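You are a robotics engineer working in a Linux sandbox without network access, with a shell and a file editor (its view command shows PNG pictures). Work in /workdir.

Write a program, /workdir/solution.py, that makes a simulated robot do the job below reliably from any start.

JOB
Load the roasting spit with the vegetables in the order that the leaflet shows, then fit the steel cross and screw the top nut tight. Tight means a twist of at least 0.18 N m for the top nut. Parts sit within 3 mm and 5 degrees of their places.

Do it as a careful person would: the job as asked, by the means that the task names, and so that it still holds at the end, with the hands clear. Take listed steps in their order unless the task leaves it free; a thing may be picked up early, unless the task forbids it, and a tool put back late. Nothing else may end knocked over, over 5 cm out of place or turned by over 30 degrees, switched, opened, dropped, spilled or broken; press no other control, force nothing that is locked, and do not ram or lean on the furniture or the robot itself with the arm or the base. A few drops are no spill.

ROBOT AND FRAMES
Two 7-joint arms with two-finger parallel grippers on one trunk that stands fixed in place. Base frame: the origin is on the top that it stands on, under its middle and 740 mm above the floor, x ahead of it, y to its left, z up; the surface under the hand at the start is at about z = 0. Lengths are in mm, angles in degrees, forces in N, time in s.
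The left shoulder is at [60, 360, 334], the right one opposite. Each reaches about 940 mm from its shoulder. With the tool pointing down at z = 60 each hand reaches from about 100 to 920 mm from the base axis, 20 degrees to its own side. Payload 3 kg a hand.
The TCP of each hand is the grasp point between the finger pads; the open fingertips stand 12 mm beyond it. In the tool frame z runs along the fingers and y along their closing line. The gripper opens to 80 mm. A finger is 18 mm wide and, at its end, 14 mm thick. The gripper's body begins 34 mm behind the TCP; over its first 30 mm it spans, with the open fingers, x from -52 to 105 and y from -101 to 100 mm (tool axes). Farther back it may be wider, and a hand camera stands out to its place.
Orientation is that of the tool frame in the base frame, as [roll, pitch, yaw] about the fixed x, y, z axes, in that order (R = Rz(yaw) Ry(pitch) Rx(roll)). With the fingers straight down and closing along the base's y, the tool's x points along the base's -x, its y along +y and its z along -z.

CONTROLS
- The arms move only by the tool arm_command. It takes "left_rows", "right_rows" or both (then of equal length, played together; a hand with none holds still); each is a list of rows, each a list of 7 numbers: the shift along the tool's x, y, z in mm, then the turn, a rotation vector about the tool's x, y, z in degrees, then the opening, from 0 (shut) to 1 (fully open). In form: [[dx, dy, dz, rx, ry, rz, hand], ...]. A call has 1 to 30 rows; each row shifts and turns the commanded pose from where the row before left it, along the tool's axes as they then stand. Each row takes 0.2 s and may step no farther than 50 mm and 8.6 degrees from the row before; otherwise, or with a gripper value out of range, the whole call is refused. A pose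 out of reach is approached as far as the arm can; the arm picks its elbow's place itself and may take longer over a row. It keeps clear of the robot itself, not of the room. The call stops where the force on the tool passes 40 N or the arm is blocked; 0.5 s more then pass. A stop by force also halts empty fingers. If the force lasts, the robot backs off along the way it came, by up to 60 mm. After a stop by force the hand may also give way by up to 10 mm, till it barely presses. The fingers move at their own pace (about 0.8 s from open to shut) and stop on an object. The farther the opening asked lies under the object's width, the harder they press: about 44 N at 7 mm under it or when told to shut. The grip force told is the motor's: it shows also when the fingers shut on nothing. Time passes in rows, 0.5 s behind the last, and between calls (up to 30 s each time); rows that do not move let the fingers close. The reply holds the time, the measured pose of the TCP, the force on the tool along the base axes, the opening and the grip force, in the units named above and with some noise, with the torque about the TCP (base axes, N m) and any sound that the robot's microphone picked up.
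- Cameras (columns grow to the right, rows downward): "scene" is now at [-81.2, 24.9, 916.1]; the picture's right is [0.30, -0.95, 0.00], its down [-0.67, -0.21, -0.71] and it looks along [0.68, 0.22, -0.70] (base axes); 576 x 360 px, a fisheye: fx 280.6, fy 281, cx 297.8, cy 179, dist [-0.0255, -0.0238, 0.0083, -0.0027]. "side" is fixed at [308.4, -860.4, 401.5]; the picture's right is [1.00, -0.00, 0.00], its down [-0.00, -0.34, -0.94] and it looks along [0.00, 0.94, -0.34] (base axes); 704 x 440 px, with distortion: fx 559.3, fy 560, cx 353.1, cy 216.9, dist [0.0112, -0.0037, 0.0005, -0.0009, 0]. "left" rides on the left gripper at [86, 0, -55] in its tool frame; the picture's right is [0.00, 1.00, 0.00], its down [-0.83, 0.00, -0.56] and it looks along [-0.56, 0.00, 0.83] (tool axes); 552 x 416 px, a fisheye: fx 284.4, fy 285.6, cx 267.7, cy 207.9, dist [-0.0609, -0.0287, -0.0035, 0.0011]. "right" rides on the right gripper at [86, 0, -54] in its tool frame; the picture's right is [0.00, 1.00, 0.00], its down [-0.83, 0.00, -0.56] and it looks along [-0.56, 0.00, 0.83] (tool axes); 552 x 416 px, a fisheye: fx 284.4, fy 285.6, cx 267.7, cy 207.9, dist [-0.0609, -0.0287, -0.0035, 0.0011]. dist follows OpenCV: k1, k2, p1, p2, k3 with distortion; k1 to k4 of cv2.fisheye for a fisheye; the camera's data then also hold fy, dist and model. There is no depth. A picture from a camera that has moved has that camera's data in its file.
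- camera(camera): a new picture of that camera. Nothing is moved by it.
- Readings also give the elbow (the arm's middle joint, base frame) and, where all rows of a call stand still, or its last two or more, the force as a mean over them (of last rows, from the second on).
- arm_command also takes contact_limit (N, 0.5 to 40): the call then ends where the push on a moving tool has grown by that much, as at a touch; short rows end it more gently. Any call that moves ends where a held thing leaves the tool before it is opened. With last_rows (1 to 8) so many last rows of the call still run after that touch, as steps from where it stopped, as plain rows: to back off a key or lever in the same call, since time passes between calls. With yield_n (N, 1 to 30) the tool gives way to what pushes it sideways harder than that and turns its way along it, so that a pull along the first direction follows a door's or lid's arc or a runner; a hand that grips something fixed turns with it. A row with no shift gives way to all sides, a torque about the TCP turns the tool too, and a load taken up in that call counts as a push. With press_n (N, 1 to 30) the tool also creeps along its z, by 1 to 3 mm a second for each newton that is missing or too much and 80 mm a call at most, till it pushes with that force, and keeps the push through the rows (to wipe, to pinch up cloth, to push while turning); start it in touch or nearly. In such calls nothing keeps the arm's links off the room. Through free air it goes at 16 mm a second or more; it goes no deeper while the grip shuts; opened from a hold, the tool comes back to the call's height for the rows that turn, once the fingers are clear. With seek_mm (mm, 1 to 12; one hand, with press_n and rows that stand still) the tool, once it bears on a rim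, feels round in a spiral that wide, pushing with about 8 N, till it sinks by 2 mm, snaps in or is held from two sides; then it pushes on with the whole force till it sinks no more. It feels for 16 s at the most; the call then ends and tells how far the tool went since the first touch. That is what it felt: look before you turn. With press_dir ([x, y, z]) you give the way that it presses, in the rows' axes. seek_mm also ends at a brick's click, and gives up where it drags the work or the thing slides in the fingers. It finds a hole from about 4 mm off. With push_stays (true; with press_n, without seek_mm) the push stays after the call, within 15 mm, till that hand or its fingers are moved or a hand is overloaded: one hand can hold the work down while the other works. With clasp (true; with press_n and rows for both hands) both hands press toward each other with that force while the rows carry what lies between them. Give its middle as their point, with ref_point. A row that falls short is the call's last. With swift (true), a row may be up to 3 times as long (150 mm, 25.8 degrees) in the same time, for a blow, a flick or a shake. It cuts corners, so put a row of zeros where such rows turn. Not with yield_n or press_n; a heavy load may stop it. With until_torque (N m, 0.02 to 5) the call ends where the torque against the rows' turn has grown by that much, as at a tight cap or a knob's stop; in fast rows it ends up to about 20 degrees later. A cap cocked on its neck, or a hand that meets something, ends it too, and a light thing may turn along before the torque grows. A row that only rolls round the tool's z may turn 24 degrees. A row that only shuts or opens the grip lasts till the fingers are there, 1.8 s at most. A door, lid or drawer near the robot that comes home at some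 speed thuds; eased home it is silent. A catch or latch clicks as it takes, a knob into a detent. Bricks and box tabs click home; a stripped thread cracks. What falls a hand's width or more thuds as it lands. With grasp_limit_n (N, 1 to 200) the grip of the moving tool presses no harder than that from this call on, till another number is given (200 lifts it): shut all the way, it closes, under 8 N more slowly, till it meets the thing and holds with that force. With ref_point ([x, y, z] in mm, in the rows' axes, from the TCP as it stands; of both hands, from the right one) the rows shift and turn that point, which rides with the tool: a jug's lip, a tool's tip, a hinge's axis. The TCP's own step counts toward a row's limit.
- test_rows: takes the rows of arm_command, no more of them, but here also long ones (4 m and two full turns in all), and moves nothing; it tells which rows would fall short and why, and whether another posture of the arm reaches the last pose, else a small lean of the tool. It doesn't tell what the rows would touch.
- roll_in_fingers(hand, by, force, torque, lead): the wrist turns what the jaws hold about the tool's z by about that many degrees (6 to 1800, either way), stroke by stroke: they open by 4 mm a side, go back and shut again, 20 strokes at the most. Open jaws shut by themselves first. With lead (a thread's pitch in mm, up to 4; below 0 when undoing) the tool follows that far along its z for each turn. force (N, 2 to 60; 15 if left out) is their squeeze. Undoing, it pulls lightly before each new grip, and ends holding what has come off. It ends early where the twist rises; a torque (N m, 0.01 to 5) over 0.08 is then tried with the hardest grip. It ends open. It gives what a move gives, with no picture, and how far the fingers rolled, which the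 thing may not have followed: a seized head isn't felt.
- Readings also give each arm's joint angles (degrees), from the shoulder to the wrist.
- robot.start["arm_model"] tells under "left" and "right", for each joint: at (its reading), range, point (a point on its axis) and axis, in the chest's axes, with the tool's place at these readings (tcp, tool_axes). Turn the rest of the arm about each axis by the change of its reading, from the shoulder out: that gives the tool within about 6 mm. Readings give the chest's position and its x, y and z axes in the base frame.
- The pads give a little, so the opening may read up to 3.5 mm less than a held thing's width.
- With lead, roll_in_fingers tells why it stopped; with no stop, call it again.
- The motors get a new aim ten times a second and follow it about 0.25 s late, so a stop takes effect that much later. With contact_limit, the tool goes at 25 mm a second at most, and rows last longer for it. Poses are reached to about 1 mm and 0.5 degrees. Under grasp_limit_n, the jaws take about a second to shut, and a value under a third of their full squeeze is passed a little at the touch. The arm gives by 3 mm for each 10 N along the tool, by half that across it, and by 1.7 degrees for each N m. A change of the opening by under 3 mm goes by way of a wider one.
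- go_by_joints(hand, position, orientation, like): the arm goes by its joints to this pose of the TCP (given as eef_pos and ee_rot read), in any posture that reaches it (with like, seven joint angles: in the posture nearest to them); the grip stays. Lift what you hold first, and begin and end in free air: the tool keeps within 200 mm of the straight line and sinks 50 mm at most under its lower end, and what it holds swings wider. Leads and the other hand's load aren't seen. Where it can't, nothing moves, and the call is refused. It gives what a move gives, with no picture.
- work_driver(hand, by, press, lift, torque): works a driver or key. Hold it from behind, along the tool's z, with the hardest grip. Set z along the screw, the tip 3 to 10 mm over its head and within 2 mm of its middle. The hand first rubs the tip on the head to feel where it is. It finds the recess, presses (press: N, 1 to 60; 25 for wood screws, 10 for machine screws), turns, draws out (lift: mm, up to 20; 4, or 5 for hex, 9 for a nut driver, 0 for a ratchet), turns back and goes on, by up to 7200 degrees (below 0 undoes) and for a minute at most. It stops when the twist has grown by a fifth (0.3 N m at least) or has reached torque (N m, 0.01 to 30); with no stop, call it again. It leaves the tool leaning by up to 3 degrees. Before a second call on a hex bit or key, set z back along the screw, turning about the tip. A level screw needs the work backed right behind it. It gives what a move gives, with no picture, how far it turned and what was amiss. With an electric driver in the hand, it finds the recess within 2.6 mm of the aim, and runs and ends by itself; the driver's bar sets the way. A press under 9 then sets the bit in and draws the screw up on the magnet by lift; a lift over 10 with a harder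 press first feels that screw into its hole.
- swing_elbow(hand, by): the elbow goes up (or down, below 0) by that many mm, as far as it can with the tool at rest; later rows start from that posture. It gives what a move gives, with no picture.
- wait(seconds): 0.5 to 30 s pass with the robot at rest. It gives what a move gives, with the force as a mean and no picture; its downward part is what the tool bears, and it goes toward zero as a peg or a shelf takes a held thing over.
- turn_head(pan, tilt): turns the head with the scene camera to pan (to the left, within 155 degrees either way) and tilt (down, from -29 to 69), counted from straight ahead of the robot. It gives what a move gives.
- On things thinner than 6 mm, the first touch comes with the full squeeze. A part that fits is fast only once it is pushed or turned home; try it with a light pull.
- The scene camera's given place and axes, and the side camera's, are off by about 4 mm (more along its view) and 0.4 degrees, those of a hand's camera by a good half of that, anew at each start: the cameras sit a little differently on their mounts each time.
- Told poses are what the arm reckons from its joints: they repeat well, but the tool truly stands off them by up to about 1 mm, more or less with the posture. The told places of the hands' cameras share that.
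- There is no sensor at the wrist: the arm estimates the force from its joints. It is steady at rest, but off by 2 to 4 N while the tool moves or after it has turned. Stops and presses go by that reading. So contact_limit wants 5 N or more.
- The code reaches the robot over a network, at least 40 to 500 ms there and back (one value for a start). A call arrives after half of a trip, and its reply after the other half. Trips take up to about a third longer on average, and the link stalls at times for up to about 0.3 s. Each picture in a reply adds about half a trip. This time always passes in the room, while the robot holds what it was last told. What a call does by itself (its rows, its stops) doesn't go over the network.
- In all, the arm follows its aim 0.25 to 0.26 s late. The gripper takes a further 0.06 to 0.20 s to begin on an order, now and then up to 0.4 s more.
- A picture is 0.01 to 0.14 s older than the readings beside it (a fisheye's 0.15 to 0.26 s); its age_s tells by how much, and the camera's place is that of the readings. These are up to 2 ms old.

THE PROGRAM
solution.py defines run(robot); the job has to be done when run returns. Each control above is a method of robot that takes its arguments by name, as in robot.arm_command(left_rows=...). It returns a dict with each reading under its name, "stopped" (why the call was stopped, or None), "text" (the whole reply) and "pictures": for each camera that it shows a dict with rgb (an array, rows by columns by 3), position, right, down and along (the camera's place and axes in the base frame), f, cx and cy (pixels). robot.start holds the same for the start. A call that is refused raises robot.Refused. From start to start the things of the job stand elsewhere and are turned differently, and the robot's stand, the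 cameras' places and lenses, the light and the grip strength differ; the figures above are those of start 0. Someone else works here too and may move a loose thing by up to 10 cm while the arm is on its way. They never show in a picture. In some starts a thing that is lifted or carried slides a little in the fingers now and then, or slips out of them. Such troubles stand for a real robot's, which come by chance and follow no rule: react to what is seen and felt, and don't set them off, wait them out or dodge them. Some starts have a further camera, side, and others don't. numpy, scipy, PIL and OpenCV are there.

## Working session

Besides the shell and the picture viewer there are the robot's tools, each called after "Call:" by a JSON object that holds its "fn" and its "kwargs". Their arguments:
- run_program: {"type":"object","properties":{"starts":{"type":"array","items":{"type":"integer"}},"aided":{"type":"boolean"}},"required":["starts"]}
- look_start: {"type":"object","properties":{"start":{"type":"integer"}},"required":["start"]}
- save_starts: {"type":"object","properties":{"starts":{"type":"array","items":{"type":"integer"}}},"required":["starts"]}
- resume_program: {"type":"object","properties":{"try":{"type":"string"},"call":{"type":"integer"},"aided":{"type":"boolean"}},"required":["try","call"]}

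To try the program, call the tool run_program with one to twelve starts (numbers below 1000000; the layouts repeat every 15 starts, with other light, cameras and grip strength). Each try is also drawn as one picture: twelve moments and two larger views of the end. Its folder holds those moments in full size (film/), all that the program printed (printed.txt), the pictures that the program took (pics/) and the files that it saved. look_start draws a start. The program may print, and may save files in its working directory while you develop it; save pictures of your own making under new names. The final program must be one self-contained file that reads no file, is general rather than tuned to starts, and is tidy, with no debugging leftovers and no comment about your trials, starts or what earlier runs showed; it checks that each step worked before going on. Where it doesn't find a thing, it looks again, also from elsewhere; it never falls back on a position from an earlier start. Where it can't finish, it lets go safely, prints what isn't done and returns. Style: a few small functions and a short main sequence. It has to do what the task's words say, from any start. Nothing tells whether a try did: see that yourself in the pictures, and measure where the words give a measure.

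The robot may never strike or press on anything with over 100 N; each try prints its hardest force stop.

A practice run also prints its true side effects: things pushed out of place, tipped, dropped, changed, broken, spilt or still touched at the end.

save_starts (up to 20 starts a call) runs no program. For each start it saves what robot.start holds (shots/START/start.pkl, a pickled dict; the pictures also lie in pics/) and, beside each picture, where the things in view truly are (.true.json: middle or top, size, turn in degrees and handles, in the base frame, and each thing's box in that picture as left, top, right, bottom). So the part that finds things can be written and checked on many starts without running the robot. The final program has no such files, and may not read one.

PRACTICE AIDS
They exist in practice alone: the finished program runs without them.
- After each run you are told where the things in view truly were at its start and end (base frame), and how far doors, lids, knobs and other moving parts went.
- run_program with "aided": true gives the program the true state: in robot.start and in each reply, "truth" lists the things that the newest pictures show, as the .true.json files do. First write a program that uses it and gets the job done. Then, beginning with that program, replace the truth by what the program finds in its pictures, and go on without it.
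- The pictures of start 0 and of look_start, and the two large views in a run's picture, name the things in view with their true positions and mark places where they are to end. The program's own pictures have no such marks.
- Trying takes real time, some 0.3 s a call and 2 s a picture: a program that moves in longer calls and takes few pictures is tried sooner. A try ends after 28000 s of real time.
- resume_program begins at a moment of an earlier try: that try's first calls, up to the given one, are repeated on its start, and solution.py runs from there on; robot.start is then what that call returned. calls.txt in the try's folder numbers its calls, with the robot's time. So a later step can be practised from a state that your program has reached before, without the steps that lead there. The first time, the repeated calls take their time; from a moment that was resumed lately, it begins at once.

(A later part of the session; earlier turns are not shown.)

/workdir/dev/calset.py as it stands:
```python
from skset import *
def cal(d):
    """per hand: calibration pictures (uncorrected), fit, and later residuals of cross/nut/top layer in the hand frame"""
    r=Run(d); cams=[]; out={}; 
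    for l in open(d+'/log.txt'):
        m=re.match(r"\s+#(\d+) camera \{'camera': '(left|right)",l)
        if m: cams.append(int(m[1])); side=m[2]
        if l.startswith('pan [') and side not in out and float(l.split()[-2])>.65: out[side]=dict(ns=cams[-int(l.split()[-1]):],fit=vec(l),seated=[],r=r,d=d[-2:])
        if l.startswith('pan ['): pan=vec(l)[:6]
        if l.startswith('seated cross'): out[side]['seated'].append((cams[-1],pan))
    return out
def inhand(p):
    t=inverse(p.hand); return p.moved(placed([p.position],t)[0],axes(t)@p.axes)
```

```bash
cd /workdir && cat src/b_hand.py src/c_table.py
```

```text
# ---------------------------------------------------------------- moving

class Setback(Exception):
    """A step did not work and is to be tried again."""


class Stuck(Exception):
    """The job cannot go on."""


class Hand:
    """One arm. It keeps count of its commanded pose, since rows are steps from that pose."""

    DOWN = np.diag([-1.0, 1, -1])
    CAMERA = np.array([-85.7, 0, 55])
    FINGER = np.array([[(-9, 0, -12), (9, 14, 34)], [(-11, 0, 10), (11, 28, 34)]])      # boxes round one half of the hand
    BODY = np.array([[(-20, 0, 34), (20, 101, 100)], [(-31, 0, 43), (31, 101, 100)],
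                     [(-115, 0, 50), (52, 20, 95)], [(-50, 0, 100), (50, 50, 295)]])
    WRIST_RADIUS = 85

    def __init__(self, robot, side, table):
        self.robot, self.side, self.table, self.reply = robot, side, table, robot.start
        self.mirror = 1 if side == 'right' else -1
        self.shoulder = np.add(robot.start['chest position'], robot.start['arm_model'][side]['point'][0])
        table.trunk.append(rod(92, 0, 400, at=self.shoulder[:2]))
        self.pose = self.measured()
        self.opening = self.reading('gripper_width')
        self.camera_error = pose()
        self.pan = None     # the pan's pose as this arm reckons it
        self.load = None    # the thing in the fingers
        self.held = None    # its pose in the hand's frame
        self.grasp = None   # the pose at which the hand took it
        self.blocked = []   # poses that the arm stopped short of

    def reading(self, name):
        return self.reply[f'{self.side}_{name}']

    def measured(self):
        tool = Rotation.from_euler('xyz', self.reading('ee_rot'), degrees=True).as_matrix()
        return self.unwound(pose_of(self.reading('eef_pos'), tool @ self.DOWN))

    def bearing(self, p):
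        return np.angle(complex(*(p[:2] - self.shoulder[:2])), deg=True)

    def twist(self, p):
        """How far the wrist is turned from the middle of its range."""
        return p[YAW] - self.bearing(p) - 40 * self.mirror

    def unwound(self, p):
        """The same pose with the least twist."""
        return p - pose(0, 0, 0, 360 * round(self.twist(p) / 360))

    def wrist(self, p):
        up, outward = axes(p)[:, 2], np.r_[polar(1, self.bearing(p)), 0]
        across = outward - up * (up @ outward)
        return p[:3] + 207 * up - 88 * across / np.linalg.norm(across)

    def within_walls(self, p):
        corners = [(x, y, z) for box in [*self.FINGER + [0, 40, 0], *self.BODY] for x in box[:, X] for y in (-box[1, Y], box[1, Y]) for z in box[:, Z]]
        return self.table.encloses(np.r_[placed(corners, p), self.wrist(p) + self.WRIST_RADIUS * np.r_[np.eye(3), -np.eye(3)]]).all()

    def reaches(self, p):
        """Whether the arm can come down on this pose with its elbow up, and clear of the walls."""
        wrist = self.wrist(p) - self.shoulder
        if np.hypot(*wrist[:2]) < 222 or np.linalg.norm(wrist) > 700 or wrist[Z] < 105 - self.shoulder[Z] or abs(self.twist(p)) > 128:
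            return False
        lifted = complex(np.hypot(*wrist[:2]), wrist[Z] + self.lifted(p)[Z] - p[Z])
        elbow = 327 * np.cos(np.angle(lifted) + np.arccos(min((abs(lifted) ** 2 + 327 ** 2 - 393 ** 2) / (654 * abs(lifted)), 1)))
        return self.shoulder[Y] + elbow * wrist[Y] / lifted.real < max(450, p[Y]) and self.within_walls(p)

    def room(self, p, points, opening):
        """The distance of each point from the hand and wrist at this pose."""
        boxes = np.r_[self.FINGER + [0, opening / 2, 0], self.BODY]
        local = axes(p).T @ (points - p[:3]).T
        local[Y] = abs(local[Y])
        room = np.linalg.norm(points - self.wrist(p), axis=1) - self.WRIST_RADIUS
        near = (abs(local[X] + 30) < 125) & (local[Y] < 140) & (local[Z] > -50)
        gaps = local[:, near] - np.clip(local[:, near], boxes[:, 0, :, None], boxes[:, 1, :, None])
        room[near] = np.minimum(room[near], (gaps ** 2).sum(axis=1).min(axis=0) ** 0.5)
        return room

    def path(self, way, step, turn):
        """Poses from the present one through those of the way, on arcs round the shoulder."""
        path = [self.pose]
        for goal in way:
            start = path[-1]
            here, there = (complex(*(p[:2] - self.shoulder[:2])) for p in (start, goal))
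            length = np.hypot(abs(np.log(there / here)) * max(abs(here), abs(there)), goal[Z] - start[Z])
            count = int(max(length / step, np.linalg.norm((goal - start)[3:]) / turn)) + 1
            for share in np.arange(1, count + 1) / count:
                spot = complex(*self.shoulder[:2]) + here * (there / here) ** share
                path.append(np.r_[spot.real, spot.imag, (start + (goal - start) * share)[2:]])
        return path

    def rows(self, path):
        tools = axes(np.array(path)) @ self.DOWN
        rows = [[*(before.T @ shift[:3]), *Rotation.from_matrix(before.T @ after).as_rotvec(degrees=True), min(self.opening / 80, 1)]
                for shift, before, after in zip(np.diff(path, axis=0), tools, tools[1:])]
        return {f'{self.side}_rows': np.array(rows).tolist()}

    def can_go(self, *way):
        if any(np.linalg.norm(p - q) < 30 for q in self.blocked for p in self.path(way, 30, 15)[2:]):
            return False
        return 'fall short' not in self.robot.test_rows(**self.rows(self.path(way, 150, 45)))['text']

    def first_in_reach(self, poses):
        return next((p for p in itertools.islice(poses, 8) if self.can_go(*self.route(p))), None)

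    def take_reply(self, reply):
        """Bring the counted pose toward the measured one; tells whether the call ran to its end."""
        self.reply = reply
        arrived = not reply['stopped'] and 'out of reach' not in reply['text']
        error = self.measured() - self.pose
        self.pose = self.pose + error * np.where(arrived & (abs(error) < [2, 2, 2, 1, 1, 1]), 0.2, 1)
        if self.load:
            self.load.pose = joined(self.pose, self.held)
            if not self.feels(self.load.shape):
                self.load = None
                raise Setback('it slipped out of the fingers')
        return arrived

    def try_move(self, *way, step=45, **options):
        way += way[-1:]
        while way:
            path = self.path(way, step, 7.5)
            path, way = path[:31], path[31:]
            reply = self.robot.arm_command(**self.rows(path), **options)
            self.pose = path[-1]
            if not self.take_reply(reply):
                return False
        return True

    def move(self, *way, **options):
        if not self.try_move(*way, **options):
            self.blocked.append(way[-1])
            raise (Setback if len(self.blocked) < 6 else Stuck)(f'the {self.side} arm stopped short')

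    def feel_way(self, goal, slack):
        """Go gently toward the goal till something is in the way; tells whether the hand got within slack of it."""
        while True:
            start = self.pose
            self.try_move(goal, step=3, contact_limit=9)
            if np.linalg.norm((goal - self.pose)[:3]) < slack:
                return True
            if np.linalg.norm((start - self.pose)[:3]) < 3:
                return False

    def press(self, force, **options):
        self.try_move(self.pose, press_n=force, press_dir=(-axes(self.pose)[2] @ self.DOWN).tolist(), **options)

    def lifted(self, p):
        """The same pose, high enough for the hand and its load to clear everything on the table."""
        hang = np.linalg.norm(self.held[:3]) + self.load.shape.height / 2 - 30 if self.load else 0
        return raised(p, max(SAFE + max(hang, 2 * abs(p[TILT]) - 60, 0) - p[Z], 0))

    def route(self, goal):
        """Up, across and down; where that is too tight, the hand turns over the middle of the table."""
        way = [self.lifted(self.pose), self.lifted(goal)]
        across = self.path(way, 50, 15)[len(self.path(way[:1], 50, 15)):-1]
        if self.table.pan is not None and not self.table.has_room(self, *across):
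            way[1:1] = [pose(430, self.table.pan[Y] - 100 * self.mirror, *p[2:]) for p in way]
        return way + [goal]

    def travel(self, goal):
        for stage in self.path(self.route(goal), 300, 360):
            if abs(stage - self.pose).max() > 1:
                self.move(stage, step=45 if stage[Z] > SAFE - 5 else 28)
                self.right_elbow()

    def right_elbow(self):
        """Undo the sideways drift of the elbow that rows bring about."""
        angles = self.reading('joint angles')
        if abs(angles[2]) > 12 and self.pose[Z] > self.lifted(self.pose)[Z] - 5 and abs(self.pose[TILT]) < 45:
            like = [(angles[0] + angles[2] + 180) % 360 - 180, angles[1] * np.cos(np.radians(angles[2])), 0, *angles[3:]]
            with contextlib.suppress(self.robot.Refused):
                self.take_reply(self.robot.go_by_joints(
                    hand=self.side, position=self.reading('eef_pos'), orientation=self.reading('ee_rot'), like=like))

    def back_off(self):
        if not self.load and not self.opening:
            self.grip(self.reading('gripper_width') + PLAY)
        self.travel(self.lifted(self.pose))

    def park(self):
        self.travel(pose(self.shoulder[X] + 450, self.shoulder[Y], 730, 0, 20))

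    def grip(self, opening):
        self.opening = opening
        self.take_reply(self.robot.arm_command(**self.rows([self.pose] * 2)))

    def feels(self, shape):
        return 0.85 * shape.width - 2 < self.reading('gripper_width') < shape.width + 3

    def take(self, thing, grasp):
        self.move(hover(grasp), hover(grasp, 40))
        if not self.feel_way(grasp, 7):
            raise Setback('something is in the way of the fingers')
        self.grip(0)
        if not self.feels(thing.shape):
            raise Setback('the fingers missed it')
        self.load, self.held, self.grasp = thing, squared(joined(inverse(self.measured()), thing.pose), thing.shape), grasp
        thing.lost = True
        note('load', self.held)
        if thing.shape in RODS and not tipped(thing.pose):    # plumb, it comes off the rack without binding
            foot = joined(thing.pose, pose(0, 0, -thing.shape.height / 2))
            self.move(self.unwound(joined(pose(*foot[:4]), joined(inverse(foot), grasp))))

    def let_go(self):
        self.load = None
        if not self.opening:
            self.grip(self.reading('gripper_width') + PLAY)
        self.move(hover(self.pose), step=25)

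    def set_down(self, goal):
        self.travel(raised(goal, 60))
        if not self.feel_way(goal, 18):
            raise Setback('something is in the way where it was to be set down')
        self.load.lost = False
        self.let_go()

    def lower(self, goal, seek):
        """Lower the load to the goal, feeling for the hole where it bears on a rim."""
        for _ in range(3):
            if self.feel_way(goal, 18 if self.load.shape in RODS + VEGETABLES else 3):
                return
            self.press(8, seek_mm=seek)
            goal = pose(*self.pose[:2], min(goal[Z], self.pose[Z]), *goal[3:])
        raise Setback('it does not go home')

    def tighten(self):
        self.press(6)
        self.load, self.opening = None, NUT.width + PLAY
        for _ in range(5):
            self.take_reply(self.robot.roll_in_fingers(hand=self.side, by=1080, force=20, torque=0.3, lead=1.25))
            if 'rose to the torque' in self.reply['text']:
                return
            if self.reading('gripper_width') < NUT.width / 2:
                raise Setback('it fell off the post')
        raise Stuck('the nut does not get tight')

    def load_has_slid(self, picture):
        """Whether the load shows clearly better elsewhere in the fingers than where it was; takes note of that."""
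        to_hand, slides = inverse(self.measured()), around(pose(), (X, 8, 1), (Z, 14, 1), (TILT, 25, 1))
        if self.load.shape.period:
            slides = np.r_[slides, around(pose(), (X, 3, 1), (Z, 5, 1), (TILT, 4, 1), (YAW, 10, 1))]
        picture = picture.moved(placed([picture.position], to_hand)[0], axes(to_hand) @ picture.axes)
        poses = np.c_[placed([self.held[:3]], slides)[:, 0], (self.held + slides)[:, 3:]]
        scores = picture.match(self.load.shape, poses)
        slid = scores.max() > scores[(abs(slides) < pose(3, 1, 3, 2, 5, 1)).all(axis=1)].max() + 0.1
        note('held', self.load.shape.name, self.held, slides[scores.argmax()], scores.max(), slid)
        if slid:
            self.held = poses[scores.argmax()]
        return slid

    def look(self):
        picture = Picture(self.robot.camera(camera=self.side)['pictures'][self.side])
        return picture.moved(placed([self.CAMERA], self.measured())[0], picture.axes).corrected(self.camera_error)

    def view(self, spot, yaw, tilt, aside=0, above=0):
        """The pose from which the camera has a spot of the table in the clear part of its picture."""
        p = raised(self.lifted(pose(0, 0, 0, yaw, tilt)), above)
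        camera = placed([self.CAMERA], p)[0]
        p[:2] = spot[:2] - camera[:2] - polar(camera[Z] * np.tan(np.radians(tilt + 21)), yaw) + polar(aside, yaw + 90)
        return self.unwound(p)


def hover(p, by=60):
    return p + pose(*axes(p)[:, 2] * by)


def holds(shape):
    """The poses that a thing can have in the hand's frame when it is taken."""
    hands = [pose(0, 0, shape.pinch, 0, tilt) for tilt in (-80, -64, -54, -46, -40, -32, -24, -12, 0, 20, 30, 40, 60, 80)]
    hands += [pose(0, 0, along, 0, tilt) for along in (40, 20, 0) for tilt in (-80, -64, 60, 80) if shape in RODS]
    hands += [pose(0, 0, 0, 0, 0, 90)] if shape in VEGETABLES else []
    return [inverse(hover(p, 5)) for p in hands]


def lean(held):
    """The least tilt at which a thing in this hold can be set on the table."""
    return np.clip(-held[TILT], -50, 26) + held[TILT]


def can_stand(shape, held):
    return shape not in RODS and abs(lean(held)) + abs(held[ROLL]) < 17


def approaches(thing, held):
    """The poses of a hand that holds a thing in this way, each with a measure of how far askew it is."""
    if abs(held[ROLL]) > 45 and tipped(thing.pose):     # a vegetable held crosswise is only shifted, so any approach will do
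        yaw = np.angle(complex(*axes(thing.pose)[:2, 2]), deg=True)
        return [(hover(pose(*thing.pose[:3], yaw + turn, tilt), 5), abs((turn + 45) % 90 - 45) / 30 + abs(tilt) / 200)
                for turn in range(0, 360, 10) for tilt in (-50, -40, -25, 0, 25)]
    return [(joined(joined(thing.pose, pose(0, 0, 0, spin, 0, flip)), inverse(held)), 0)
            for spin in range(0, 360, thing.shape.period or 15) for flip in (0, 180)]


def squared(p, shape):
    """The pose of a thing in the hand once the fingers have centred it."""
    up = axes(p)[:, 2]
    if abs(up[Y]) > 0.25 and shape in VEGETABLES:
        return pose(p[X], 0, p[Z], 0, 0, 90)
    tilted = pose(p[X], 0, p[Z], 0, np.degrees(np.arctan(-up[X] / up[Z])))
    return joined(tilted, pose(0, 0, 0, (joined(inverse(tilted), p)[YAW] + 45) % 90 - 45 if shape.period else 0))


# ---------------------------------------------------------------- what is on the table

STOCK = {BOARD: 1, RACK: 1, SLEEVE: 1, SKEWER: 4, POTATO: 4, CARROT: 4, ONION: 4, CROSS: 1, NUT: 1}
NOWHERE = pose(-9999)
RACK_SLOTS = {SLEEVE: ([82], 34), SKEWER: ([-85, -45, -5, 35], 6)}     # places along the rack, height of the foot


@dataclass(eq=False)
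class Thing:
    shape: Shape
    pose: np.ndarray
    lost: bool = False      # not seen at that pose any more
    pictures: list = None   # the last close pictures of it

    def points(self):
        return placed(np.concatenate(self.shape.pieces)[1::4], self.pose)


def mouth(shape):
    """The height at which the foot of a part meets the spit."""
    return SOCKET_TOP if shape is SKEWER else SKEWER_TOP if shape in VEGETABLES else POST_TOP


class Table:
    """The pan, the parts fitted to it (in the pan's frame) and the loose things, as last seen."""

    def __init__(self):
        self.pan, self.walls, self.fitted = None, None, []
        self.loose = [Thing(shape, NOWHERE, lost=True) for shape, count in STOCK.items() for _ in range(count)]
        self.trunk = [rod(45, 0, 400)]
        self.tried = []     # hand poses already used for the present part

    def all(self, *shapes, lost=(False, True)):
        return [thing for thing in self.loose if thing.shape in shapes and thing.lost in lost]

    def known(self, *shapes):
        return self.all(*shapes, lost=[False])

    def missing(self, shape):
        return self.all(shape, lost=[True])

    def spit(self):
        """The shape of the pan with what shows of its load from above."""
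        tops = {tuple(socket): [ring] for socket, ring in zip(SOCKETS, PAN.pieces[1:])}
        for part in self.fitted:
            if part.shape in VEGETABLES:
                tops[tuple(part.pose[:2])] = [placed(piece, part.pose) for piece in part.shape.pieces[:2]]
        return replace(PAN, pieces=sum(tops.values(), PAN.pieces[:1] + [POST] * (not self.fitted)))

    def level(self, points):
        """The height of the surface under each point."""
        level = np.where(apart(points, self.pan) < PAN.width / 2, PAN_FLOOR, 0.0)
        for thing in self.all(BOARD, RACK):
            inside = abs(placed(points[:, :3], inverse(thing.pose))) < thing.shape.pieces[0].max(axis=0)
            level[inside[:, X] & inside[:, Y]] = thing.shape.height
        return level

    def standing(self, shape, centre, reach):
        """The poses round the centre in which a thing may stand, and the coordinates that one picture tells."""
        step = reach / (45 if shape in (BOARD, RACK) else 75)
        poses = around(pose(*centre[:2]), (X, reach, step), (Y, reach, step), (YAW, shape.period / 2, 4))
        poses[:, Z] = self.level(poses) + shape.height / 2 if shape not in (BOARD, RACK) else shape.height / 2
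        return poses, range(6) if shape is CROSS else (X, Y, YAW)

    def racked(self, shape, centre, reach):
        slots, foot = RACK_SLOTS[shape]
        feet = [joined(rack.pose, pose(x, 0, foot - RACK.height / 2)) for rack in self.all(RACK) for x in np.outer(slots, (1, -1)).flat]
        poses = np.reshape([around(p, (Y, 2, 1), (X, 2, 1), (TILT, 2, 1), (ROLL, 2, 1)) for p in feet if apart(p, centre) < 2 * reach], (-1, 6))
        return np.c_[placed([[0, 0, shape.height / 2]], poses)[:, 0], poses[:, 3:]] if len(poses) else poses, (TILT, ROLL)

    def lying(self, shape, centre, reach):
        across, along, turn = (2, 12, 2.5) if shape in RODS else (3, 3, 15)
        poses = alongside(pose(*centre[:2], 0, 0, 0, 90), (X, reach, across), (Y, reach, along), (YAW, 90, turn))
        poses = poses[apart(poses, centre) < reach]
        poses[:, Z] = self.level(poses) + shape.width / 2
        return poses, (X, Y, YAW)

    def find_pan(self, picture):
        """Find the pan and the leaflet behind it in a picture of the whole table."""
        for self.pan in find([picture], replace(PAN, least=0.6), (around(pose(300, 100), (X, 210, 5), (Y, 500, 5), (YAW, 45, 5)), (X, Y, YAW))):
            self.walls = 736, self.pan[Y] + 555, self.pan[Y] - 700
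            behind = around(pose(610, self.pan[Y] + 40, 127, 0, 55), (X, 60, 5), (Y, 150, 5), (YAW, 8, 2), (TILT, 8, 2))
            self.loose += [Thing(EASEL, p) for p in find([picture], LEAFLET, (behind, (X, Y, YAW, TILT)))]
        return self.pan is not None

    def update(self, picture, centre, reach, first=False):
        """Find anew the things round the centre, and those that are missing."""
        astray = [thing.shape for thing in self.loose if thing.lost and not first or tipped(thing.pose)]
        for thing in self.loose:
            thing.lost |= apart(thing.pose, centre) + thing.shape.radius < reach and picture.shows(thing.points())
        for shape in filter(self.missing, STOCK):
            missing, rests = self.missing(shape), [self.racked if shape in RODS else self.standing]
            if shape in astray and shape in RODS + VEGETABLES:
                rests += [self.standing] * (shape is SLEEVE) + [self.lying]
            guesses = [self.likely(picture, shape, *rest(shape, centre, reach)) for rest in rests]
            found = find([self.unexplained(picture) if shape in astray and shape in RODS else picture], shape, *guesses, most=len(missing))
            for p, thing in zip(*linear_sum_assignment(np.reshape([apart(p, t.pose) ** 0.5 for p in found for t in missing], (-1, len(missing))))):
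                missing[thing].pose, missing[thing].lost = found[p], False

    def pinpoint(self, thing, pictures):
        """Fix the pose of a thing with close pictures from two or more sides."""
        shape, p, free = thing.shape, thing.pose, (X, Y, Z, YAW, ROLL)
        if shape in RODS and tipped(p):
            guesses = [(alongside(pose(*p[:2], 27, p[YAW], 0, 90), (X, 24, 2), (Z, 24, 3), (YAW, 12, 2), (ROLL, 21, 3)), free)]
            for _ in range(3):
                guesses = [(alongside(line, (X, 3, 1), (Y, 16, 4), (Z, 6, 2), (YAW, 2, 1), (ROLL, 6, 1.5)), free)
                           for guess in guesses for line, _ in fits(pictures, shape, *guess)[:1]]
        elif shape is SKEWER:
            guesses = [(self.racked(shape, p, 10)[0], (X, Y, TILT, ROLL))]
        elif shape is SLEEVE:
            guesses = [(around(pose(*p[:4]), (X, 9, 1), (Y, 9, 1), (TILT, 2, 1), (ROLL, 2, 1)), (X, Y, TILT, ROLL))]
        elif shape in VEGETABLES:
            guesses = [(around(pose(*p[:4]), (X, 6, 1), (Y, 6, 1), (Z, 10, 2)), (X, Y, Z))]
            for ball, _ in fits(pictures, shape, around(pose(*p[:4], 0, 90), (X, 8, 2), (Y, 8, 2), (Z, 9, 3), (YAW, 90, 30)), free):
                guesses.append((around(pose(*ball[:4], 0, 55), (X, 2, 1.5), (Y, 2, 1.5), (Z, 2, 2), (YAW, 180, 6), (ROLL, 35, 5)), free))
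        elif shape is CROSS:
            guesses = [(around(p, (X, 6, 1), (Y, 6, 1), (Z, 10, 2)), range(6))]
        else:
            guesses = [(around(p, (X, 6, 1), (Y, 6, 1)), (X, Y))]
        found = find(pictures, shape, *guesses)
        thing.pose, thing.lost = (found[0], False) if found else (p, True)

    def unexplained(self, picture, but=None):
        """The picture without the edges of what is known, which could pass for those of a fallen rod."""
        clouds = [placed(piece, self.pan) for piece in PAN.pieces + [POST, round_body((94, PAN_FLOOR)), round_body((98, 0))]]
        clouds += [placed(part.points(), self.pan) for part in self.fitted]
        for thing in self.known(*STOCK):
            pieces = np.split(thing.shape.pieces[0], 2) if thing.shape in (BOARD, RACK) else thing.shape.pieces
            clouds += [placed(piece, thing.pose) for piece in pieces if thing is not but]
        return picture.without(clouds, self.trunk + [thing.points() for thing in self.all(EASEL)])

    def likely(self, picture, shape, poses, free):
        """Leave out the poses that are taken, hidden, off the work place or without the shape's colour, and rods seen end-on."""
        taken = [thing.pose for thing in self.known(shape, SLEEVE, CROSS)] + [joined(self.pan, pose(*at)) for at in SOCKETS + [(0, 0)]]
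        for sight in (joined(self.pan, part.pose)[:3] - picture.position for part in self.fitted if part.shape is shape):
            taken.append(picture.position + sight * (PAN_FLOOR + shape.height / 2 - picture.position[Z]) / sight[Z])
        end_on = (apart(poses, picture.position) < 45) & (poses[:, ROLL] < 45) & (shape in RODS)
        poses = poses[(picture.coloured(shape, poses[:, :3]) > 0.3) & self.encloses(poses) & (poses[:, X] > 100) & ~end_on]
        return poses[np.min([apart(poses, p) for p in taken], axis=0) > 25], free

    def obstacles(self, but=None):
        """Clouds of points to keep clear of."""
        spit = PAN.pieces + [POST] + [part.points() for part in self.fitted]
        pegs = [placed(rod(4, 17, 49, at=(x, 0))[::10], rack.pose) for rack in self.all(RACK) for x in (-82, 82)]
        return [placed(points, self.pan) for points in spit] + [t.points() for t in self.loose if t is not but and t.pose[Z] < 150] + pegs + self.trunk

    def encloses(self, points):
        """Whether each point is in the work place: it has walls behind and on the left, and other things on the right."""
        back, left, right = self.walls
        return (points[:, X] < back) & (points[:, Y] < left) & ((points[:, Y] > right) | (points[:, Z] > 300))

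    def tries(self, p):
        return sum(np.linalg.norm(p - q) < 40 for q in self.tried)

    def has_room(self, hand, *poses):
        points = np.concatenate(self.obstacles())
        return all(hand.within_walls(p) and hand.room(p, points, opening).min() > 15 for p in poses for opening in (0, 80))

    def hand_poses(self, hand, thing, held, slack=0):
        """The poses at which a hand has room to hold a thing in this way, the best first."""
        clouds, options = self.obstacles(but=thing), []
        points, starts = np.concatenate(clouds), np.cumsum([0] + [len(cloud) for cloud in clouds[:-1]])
        for p, skew in approaches(thing, held):
            p = hand.unwound(p)
            if abs(p[ROLL]) < 17 + slack and abs(p[TILT] + 11) < (62 if p[Z] > 100 else 40) + slack and hand.reaches(p) and hand.within_walls(hover(p)):
                levels = self.level(placed([(x, y, 0) for x in (-11, 11) for y in (-28, 28)], p))
                floor = levels.max()
                p[Z] = max(p[Z], floor + abs(axes(p)[2]) @ [9, thing.shape.width / 2 + 14, 12] - 3)     # the fingertips may just touch down
                room = np.minimum(*(hand.room(q, points, thing.shape.width + PLAY) for q in (p, hover(p))))
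                room[points[:, Z] < floor + 1] = np.inf
                crowding = np.exp(-np.minimum.reduceat(room, starts) / 8).sum() + self.tries(p)
                if room.min() > 3:
                    options.append((crowding + abs(hand.twist(p) + 20 * hand.mirror) / 400 + abs(p[ROLL]) / 15 + skew + np.ptp(levels) / 8, p))
        return [p for _, p in sorted(options, key=lambda option: option[0])]

    def adjusted(self, hand, thing, held, grasp):
        """A planned grasp, brought up to date with what was last seen."""
        grasps = [p for p in self.hand_poses(hand, thing, held, slack=5) if np.linalg.norm(p - grasp) < 30]
        if thing.lost or not grasps:
            raise Setback('things are not where they were seen before')
        return min(grasps, key=lambda p: np.linalg.norm(p - grasp))

    def seatings(self, hand, part, held):
        """The poses at which a hand can let go of a part on the spit, with the spike short of its palm."""
        seat = joined(self.pan, part.pose)
        short = max(mouth(part.shape) - 29 - joined(seat, inverse(held))[Z], 5 if part.shape is NUT else 0.5)
        if part.shape is NUT and abs(held[TILT]) > 6:
            return []
        return self.hand_poses(hand, Thing(part.shape, raised(seat, short)), held)

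    def free_spots(self, hand, thing):
        """Poses like that of the thing on level spots that have room for it, the nearest to the pan first."""
        spots = around(pose(*self.pan[:2], 0, *thing.pose[3:]), (X, 200, 28), (Y, 450, 28))
        spots = spots[(spots[:, X] > 180) & (apart(spots, hand.shoulder) > 240) & (apart(spots, hand.shoulder) < 720)]
        points, body = np.concatenate(self.obstacles()), thing.points() - thing.pose[:3]
        others = KDTree(points[(points[:, Z] > BOARD.height) | (self.level(points) != BOARD.height), :2])
        for spot in spots[np.argsort(apart(spots, self.pan))]:
            levels = self.level(body + spot[:3])
            untried = all(apart(spot, p) > 40 for p in self.tried)
            if untried and np.ptp(levels) == 0 and levels[0] <= BOARD.height and others.query(body[:, :2] + spot[:2])[0].min() > 15:
                yield raised(spot, levels[0] + max(-body[:, Z].min(), axes(spot)[2, 2] * thing.shape.height / 2))
```

```bash
cd /workdir && cat src/d_job.py
```

```text
# ---------------------------------------------------------------- looking round

class Scout:
    """Finds the pan and the loose things with the cameras. One hand works at a time; the other is parked."""

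    SPOTS = (20, 300), (20, -240), (0, 0), (-130, 130), (-130, -130), (150, 150), (150, -150), (0, 440), (0, -440)

    def __init__(self, robot):
        self.robot, self.table = robot, Table()
        self.hands = Hand(robot, 'left', self.table), Hand(robot, 'right', self.table)
        self.hand = self.hands[0]
        self.turns = itertools.cycle((0, 45, -45, 90, 20, -70))

    def use(self, hand):
        if hand is not self.hand:
            self.hand.park()
        if hand.pan is not None and apart(hand.pan, self.table.pan) < 4:
            self.table.pan = hand.pan
        self.hand = hand
        return hand

    def effort(self, hand, p):
        return abs(apart(p, hand.shoulder) - 450) + 100 * (hand is not self.hand)

    def get_bearings(self):
        for hand in self.hands:
            hand.park()
        self.spot_pan()
        for hand, spot in zip(self.hands, self.SPOTS):
            self.use(hand)
            self.measure_pan(calibrate=True)
            self.survey([hand], self.table.pan + pose(*spot), 0, first=True)

    def look_from(self, views):
        """A picture from the first of the views that the arm reaches, or None."""
        hand = self.hand
        for view in views:
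            if hand.reaches(view) and self.table.has_room(hand, view) and hand.can_go(*hand.route(view)):
                hand.travel(view)
                return hand.look()
        return None

    def spot_pan(self):
        """Find the pan and the leaflet behind it roughly, with the head's camera."""
        for pan, tilt in (10, 66), (40, 58), (-20, 58):
            self.robot.turn_head(pan=pan, tilt=tilt)
            self.robot.wait(seconds=0.5)
            if self.table.find_pan(Picture(self.robot.camera(camera='scene')['pictures']['scene'])):
                return
        raise Stuck('the pan is not to be seen')

    def measure_pan(self, calibrate=False):
        """Fit the pan to pictures from several sides and, to calibrate, the mount of the hand's camera too."""
        hand, table, spit = self.hand, self.table, self.table.spit()
        for _ in range(3):
            pictures = [self.look_from(hand.view(table.pan, hand.bearing(table.pan) + yaw, t, aside, above) for t in (tilt, -35, 20))
                        for yaw, tilt, aside, above in ((0, -15, 0, 150), (-65, 0, 50, 0), (60, 0, -50, 0), (140 * hand.mirror, 0, 0, 0))]
            pictures = [picture for picture in pictures if picture]
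            for pan in pictures and find(pictures[:1], spit, (around(table.pan, (X, 120, 4), (Y, 120, 4), (YAW, 45, 4)), (X, Y, YAW))):
                free = (X, Y, YAW, *range(6, 12 if calibrate else 6))
                fit, quality = refine(pictures, spit, np.r_[pan, pose()], free, (9, 6) * calibrate + (4, 2.5, 1.5, 1.5))
                note('pan', fit, quality, len(pictures))
                if quality > (0.65 if calibrate else PAN.least):
                    table.pan = hand.pan = fit[:6]
                    hand.camera_error = hand.camera_error + fit[6:]
                    return
        raise Setback('the pan cannot be measured')

    def pan_has_moved(self, picture, leeway):
        """Measure the pan anew if it does not show where it was."""
        seen, quality = refine([picture], self.table.spit(), self.table.pan, (X, Y))
        note('pan check', seen - self.table.pan, quality)
        moved = quality < PAN.least / leeway ** 0.5 or apart(seen, self.table.pan) > 1.3 * leeway
        if moved:
            self.measure_pan()
        return moved

    def survey(self, hands, centre, turn, first=False):
        """Look down on a part of the table with the first of the hands that can."""
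        for hand in map(self.use, hands):
            picture = self.look_from(hand.view(centre, yaw, tilt, 0 if first else 80 * hand.mirror, 110)
                                     for yaw in (turn, hand.bearing(centre)) for tilt in (-20, 0, -35, 20))
            if picture:
                self.table.update(picture, centre, 260, first)
                return

    def search(self, shape, everywhere):
        """Look for the missing things of a kind where they were last and, if asked, all round the pan."""
        spots = [thing.pose for thing in self.table.missing(shape) if thing.pose[Z] > 0]
        for centre in spots + [self.table.pan + pose(*spot) for spot in self.SPOTS if everywhere]:
            if self.table.missing(shape):
                self.survey(sorted(self.hands, key=lambda hand: self.effort(hand, centre)), centre, next(self.turns))

    def look_aside(self, thing, grasp):
        """Find an upright thing and its neighbours anew, from beside the planned grasp."""
        hand = self.hand
        views = [hand.view(thing.pose, grasp[YAW] - turn, grasp[TILT], aside) for turn, aside in ((20, 80), (-20, -80), (50, 0), (-50, 0), (0, 0))]
        thing.pictures = [self.look_from(views + [hand.lifted(hover(grasp))]) or hand.look()]
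        self.table.update(thing.pictures[0], thing.pose, 130)

    def look_all_round(self, thing):
        """Make out how a thing lies that has tipped over."""
        hand = self.use(min(self.hands, key=lambda hand: self.effort(hand, thing.pose)))
        slants = (0, 15, 0), (60, 0, -140), (-60, 0, 140), (90, -25, -140), (-90, -25, 140), (180, -50, 0)
        pictures = (self.look_from(hand.view(thing.pose, hand.bearing(thing.pose) + side - turn, tilt, aside, above)
                                   for above in (-80, 0) for turn, tilt, aside in slants) for side in (-90, 0, 90, 180, 45, -45, 70, -70, 20, -20))
        thing.pictures = [self.table.unexplained(picture, but=thing) for picture in itertools.islice(filter(None, pictures), 4)]
        thing.lost = True
        if len(thing.pictures) > 1:
            self.table.pinpoint(thing, thing.pictures)
        note('inspected', thing.pose, thing.lost, len(thing.pictures))

    def is_seated(self, part):
        """Whether a part shows at its place; a thin skewer has to show from two sides."""
        hand, seat, needed = self.hand, joined(self.table.pan, part.pose), 2 if part.shape is SKEWER else 1
        for yaw in hand.pose[YAW] + [0, 60, -60, 30]:
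            picture = needed and self.look_from(hand.view(seat, yaw, tilt) for tilt in (0, -20, -35))
            if picture:
                seen, quality = refine([picture], part.shape, seat, (X, Y, YAW), (6, 4, 2.5, 1.5))
                note('seated', part.shape.name, seen - seat, quality, picture.filled(part.shape, seen))
                needed -= quality > 0.32 and picture.filled(part.shape, seen)
        return not needed


# ---------------------------------------------------------------- the job

def leaflet():
    """The parts in the leaflet's order, each at its place in the pan's frame."""
    def part(shape, at, foot):
        return Thing(shape, pose(*at, foot + shape.height / 2))

    parts = [part(SLEEVE, (0, 0), PAN_FLOOR)] + [part(SKEWER, socket, PAN_FLOOR) for socket in SOCKETS]
    for layer in range(3):
        for socket, stack in zip(SOCKETS, [(ONION, CARROT, POTATO), (POTATO, CARROT, ONION)] * 2):
            parts.append(part(stack[layer], socket, SOCKET_TOP + sum(shape.height for shape in stack[:layer])))
    sleeve_top = PAN_FLOOR + SLEEVE.height
    return parts + [part(CROSS, (0, 0), sleeve_top), part(NUT, (0, 0), sleeve_top + CROSS.height)]


class Cook(Scout):
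    """Fits the parts one by one. A part that cannot be fitted the way it was taken is first set down elsewhere."""

    def fit(self, part):
        table, thing, misses = self.table, None, 0
        table.tried = []
        for _ in range(30):
            try:
                self.hand.back_off()
                if self.hand.load:
                    thing, misses = self.hand.load, misses + 1
                    self.deliver(part, misses - 1)
                elif thing and apart(thing.pose, joined(table.pan, part.pose)) < 30 and self.is_seated(part):
                    table.loose.remove(thing)
                    table.fitted.append(part)
                    return
                else:
                    thing, misses = None, 0
                    self.pick(*self.choose(part))
            except Setback as setback:
                print(f'{part.shape.name}: {setback}')
        raise Stuck(f'the {part.shape.name} could not be fitted')

    def ways(self, part):
        """The pairs of hand and hold with which a part can be fitted, and the other pairs."""
        ways = [], []
        for hand, held in itertools.product(self.hands, holds(part.shape)):
            ways[not self.table.seatings(hand, part, held)].append((hand, held))
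        return ways

    def grasps(self, ways, things):
        """Grasps of the things in these ways, the easiest first."""
        def effort(option):
            (hand, held), thing = option
            return 20 * abs(held[TILT:]).sum() + self.effort(hand, thing.pose)

        for (hand, held), thing in sorted(itertools.product(ways, things), key=effort):
            yield from ((hand, thing, held, grasp) for grasp in self.table.hand_poses(hand, thing, held)[:3])

    def candidates(self, shape):
        """Groups of things of a kind: the upright ones, then each tipped one, then what a wider search brings."""
        for everywhere in False, True, True, True:
            self.search(shape, everywhere)
            yield [thing for thing in self.table.known(shape) if not tipped(thing.pose)]
            for thing in self.table.known(shape):
                if tipped(thing.pose):
                    self.look_all_round(thing)
                    yield [] if thing.lost else [thing]
                thing.lost = True

    def choose(self, part):
        for things in filter(None, self.candidates(part.shape)):
            for ways in self.ways(part):
                for hand, thing, held, grasp in self.grasps(ways, things):
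                    if self.table.tries(grasp) < 3 and self.use(hand).can_go(*hand.route(hover(grasp)), grasp, hand.lifted(grasp)):
                        return thing, held, grasp
        raise Stuck(f'no {part.shape.name} is to be found within reach')

    def pick(self, thing, held, grasp):
        """Close in on a thing with pictures from aside and one from just above it, and take it."""
        hand, table = self.hand, self.table
        note('PICK', thing.shape.name, hand.side, thing.pose, grasp, held)
        table.tried.append(grasp)
        hand.opening = thing.shape.width + PLAY
        if not tipped(thing.pose):
            self.look_aside(thing, grasp)
            grasp = table.adjusted(hand, thing, held, grasp)
        hand.travel(hover(grasp))
        table.pinpoint(thing, [hand.look()] + thing.pictures)
        note('pinpoint', thing.pose, thing.lost)
        hand.take(thing, table.adjusted(hand, thing, held, grasp))

    def deliver(self, part, misses):
        """Fit the held part, or set it down where it can be taken in a better way."""
        hand = self.hand
        seat = hand.first_in_reach(self.table.seatings(hand, part, hand.held))
        rest = hand.first_in_reach(self.rests(part)) if seat is None or misses > 3 else None
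        if seat is not None and rest is None:
            self.insert(part, seat, misses)
        else:
            note('SET DOWN', rest)
            self.table.tried.append(hand.grasp if rest is None else rest)
            hand.set_down(self.table.tried[-1])

    def rests(self, part):
        """Poses at which the hand can set its load down so that it can be taken again and fitted, or at least stood up."""
        hand, shape, (ways, others) = self.hand, part.shape, self.ways(part)
        righting = [way for way in others if can_stand(shape, way[1])]
        options = [(hand.pose[YAW] + turn, lean(hand.held), ways) for turn in (0, 120, 240) if can_stand(shape, hand.held)]
        options += [(yaw, 90, ways + righting) for yaw in (0, 90, 45, 135) if shape in RODS + VEGETABLES]
        for yaw, tilt, next_ways in options:
            next_ways = [way for way in next_ways if abs(tilt) - abs(way[1][TILT]) < 55]
            for spot in itertools.islice(self.table.free_spots(hand, Thing(shape, pose(0, 0, 0, yaw, tilt))), 90):
                if any(self.grasps(next_ways, [Thing(shape, spot)])):
                    yield from self.table.hand_poses(hand, Thing(shape, spot), hand.held)[:1]

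    def insert(self, part, goal, misses):
        hand = self.hand
        note('INSERT', part.shape.name, hand.side, goal, hand.held)
        foot = joined(joined(goal, hand.held), pose(0, 0, -part.shape.height / 2))
        hand.travel(raised(goal, mouth(part.shape) + 23 - foot[Z]))
        picture = hand.look()
        if part.shape not in RODS and hand.load_has_slid(picture) or self.pan_has_moved(picture, 1 + misses / 2):
            return
        self.table.tried.append(goal)
        hand.lower(goal, seek=min(4 + 2 * misses, 10))
        if part.shape is NUT:
            hand.tighten()
        hand.let_go()

    def clear_hands(self):
        hand = self.hand
        with contextlib.suppress(Setback, Stuck, self.robot.Refused):
            if hand.load:
                hand.set_down(hand.grasp)
        with contextlib.suppress(Setback, Stuck, self.robot.Refused):
            if hand.load:
                hand.let_go()
            hand.park()


def run(robot):
    cook, parts = Cook(robot), leaflet()
    try:
        cook.get_bearings()
        for part in parts:
            cook.fit(part)
        print('Done: the spit is loaded and its nut is tight.')
    except (Setback, Stuck, robot.Refused) as trouble:
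        print(f'Stopped: {trouble}. Not fitted:', ', '.join(part.shape.name for part in parts[len(cook.table.fitted):]))
    cook.clear_hands()
```

```bash
cd /workdir && cat dev/t38.py; cat dev/log.py; cat dev/resume_nut.py; cat dev/ed.py
```

```text
from calset import *
PADS=replace(PAN,pieces=[placed(block(17,9.8,14.8),pose(float(sys.argv[1]),y,float(sys.argv[2]))) for y in(45.3,-45.3)])
rows=[];D=[]
for d in sorted(glob.glob('/workdir/runs/01[78]_*')):
  for side,c in cal(d).items():
    r=c['r']; P=[r.pic(n) for n in c['ns']]; spit=replace(PAN,pieces=PAN.pieces+[POST]); old=c['fit']; fit=np.r_[old[:6]+pose(2,-2),pose()]
    for span in (12,8,5,3,2,1.5,1.5):
        f,qp=refine([inhand(P[-1])],PADS,np.r_[pose(),fit[6:]],(6,7,8),[span]); fit[6:]=f[6:]
        fit,q=refine(P,spit,fit,(X,Y,YAW,9,10,11),[span])
    D.append(np.r_[fit-old,q,qp,fit[9:]][[0,1,6,7,8,9,10,11,12,13,14,15,16]])
    for n,pan in c['seated'][-1:]:
        p=r.pic(n); raw=Picture(p.data); raw=raw.moved(placed([Hand.CAMERA],p.hand)[0],raw.axes); row=[]
        if apart(pan,old)>5: continue
        for f in old,fit:
            seat=raised(f[:6],156.5); s,_=refine([raw.corrected(f[6:])],CROSS,seat,(X,Y,YAW),(8,6,4,2.5,1.5)); row+=list(((s-seat)[:3]@axes(pose(0,0,0,p.hand[YAW])))[:2])
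        rows.append(row); print(c['d'],side[0],len(P),np.array(row).round(1),end=';')
print(); print(np.mean(rows,0),np.std(rows,0)); print(np.mean(D,0)); print(np.std(D,0)); print(np.min(D,0)); print(np.max(D,0))


# ---- development log
import pickle as _pk, time as _tm
np.set_printoptions(precision=1, suppress=True, linewidth=200)
_out=[]
_print=print
def note(*a):
    if not a: return
    if not _out: _out.append(open('log.txt','w'))
    _print(*a,file=_out[0],flush=True)
def print(*a):
    note('PRINT',*a)
    if a[0][0].isupper(): _print(*a)
class _Robot:
    def __init__(s,r): s.r=r; s.start=r.start; s.Refused=r.Refused; s.n=0; s.log=[]; s.t=_tm.time(); s.truth={}
    def __getattr__(s,name):
        def call(**kw):
            r=getattr(s.r,name)(**kw); s.n+=1
            s.log.append((s.n,name,kw,{k:v for k,v in r.items() if k!='pictures'}))
            h=kw.get('hand') or ('left' if 'left_rows' in kw else 'right')
            ex=[l for l in r['text'].split('\n') if not any(w in l.split(':')[0] for w in('clock','eef_pos','ee_rot','_force','mean force','_moment','_width','joint angles','_elbow','chest','head pan','allow a turn'))]
            o={k:v for k,v in kw.items() if 'rows' not in k}
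            if h+'_eef_pos' in r: note('   #%d %.0fs/%.0f %s %s'%(s.n,r['clock'],_tm.time()-s.t,name[:4],h[0]),o or '',r[h+'_eef_pos'],r[h+'_ee_rot'],'F',r[h+'_force'],'Mz',r[h+'_moment'][2],'w',r[h+'_gripper_width'],r[h+'_grasp_force'],'q',[round(q) for q in r[h+'_joint angles']],*ex)
            else: note('   #%d %s'%(s.n,name),o or h,*(ex if name!='camera' else []))
            return r
        return call
_look=Hand.look
def _logged_look(self):
    p=_look(self); self.robot.log.append((self.robot.n,'look',self.side,dict(position=p.position,axes=p.axes,hand=self.measured(),error=self.camera_error,width=self.reading('gripper_width')))); return p
Hand.look=_logged_look
_run=run
def run(robot):
    r=_Robot(robot)
    try: _run(r)
    finally: _pk.dump(r.log,open('log.pkl','wb'))
def _bearings(self):
    t=self.table; t.pan=pose(*PANP); t.walls=736,PANP[1]+555,PANP[1]-700; t.fitted=_leaflet()[:-1]; h=self.hand=self.hands[1]
    h.load=t.all(NUT)[0]; h.held=pose(0,0,HELD); h.opening=0; h.grasp=h.pose; h.lower(pose(*PANP[:2],182-HELD,h.pose[YAW]),4); h.tighten(); h.let_go(); raise Stuck('end')
Cook.get_bearings=_bearings; _leaflet=leaflet
PANP=(278.7,270.6,0,6.2); HELD=-9.1
import re
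def edit(f,*pairs):
    s=open(f'/workdir/src/{f}.py').read()
    for a,b in pairs:
        assert s.count(a)==1,(f,a,s.count(a)); s=s.replace(a,b)
    open(f'/workdir/src/{f}.py','w').write(s)
def between(f,a,b,new):
    s=open(f'/workdir/src/{f}.py').read(); assert s.count(a)==1,(a,s.count(a)); i=s.index(a); j=s.index(b,i)
    open(f'/workdir/src/{f}.py','w').write(s[:i]+new+s[j:])
```

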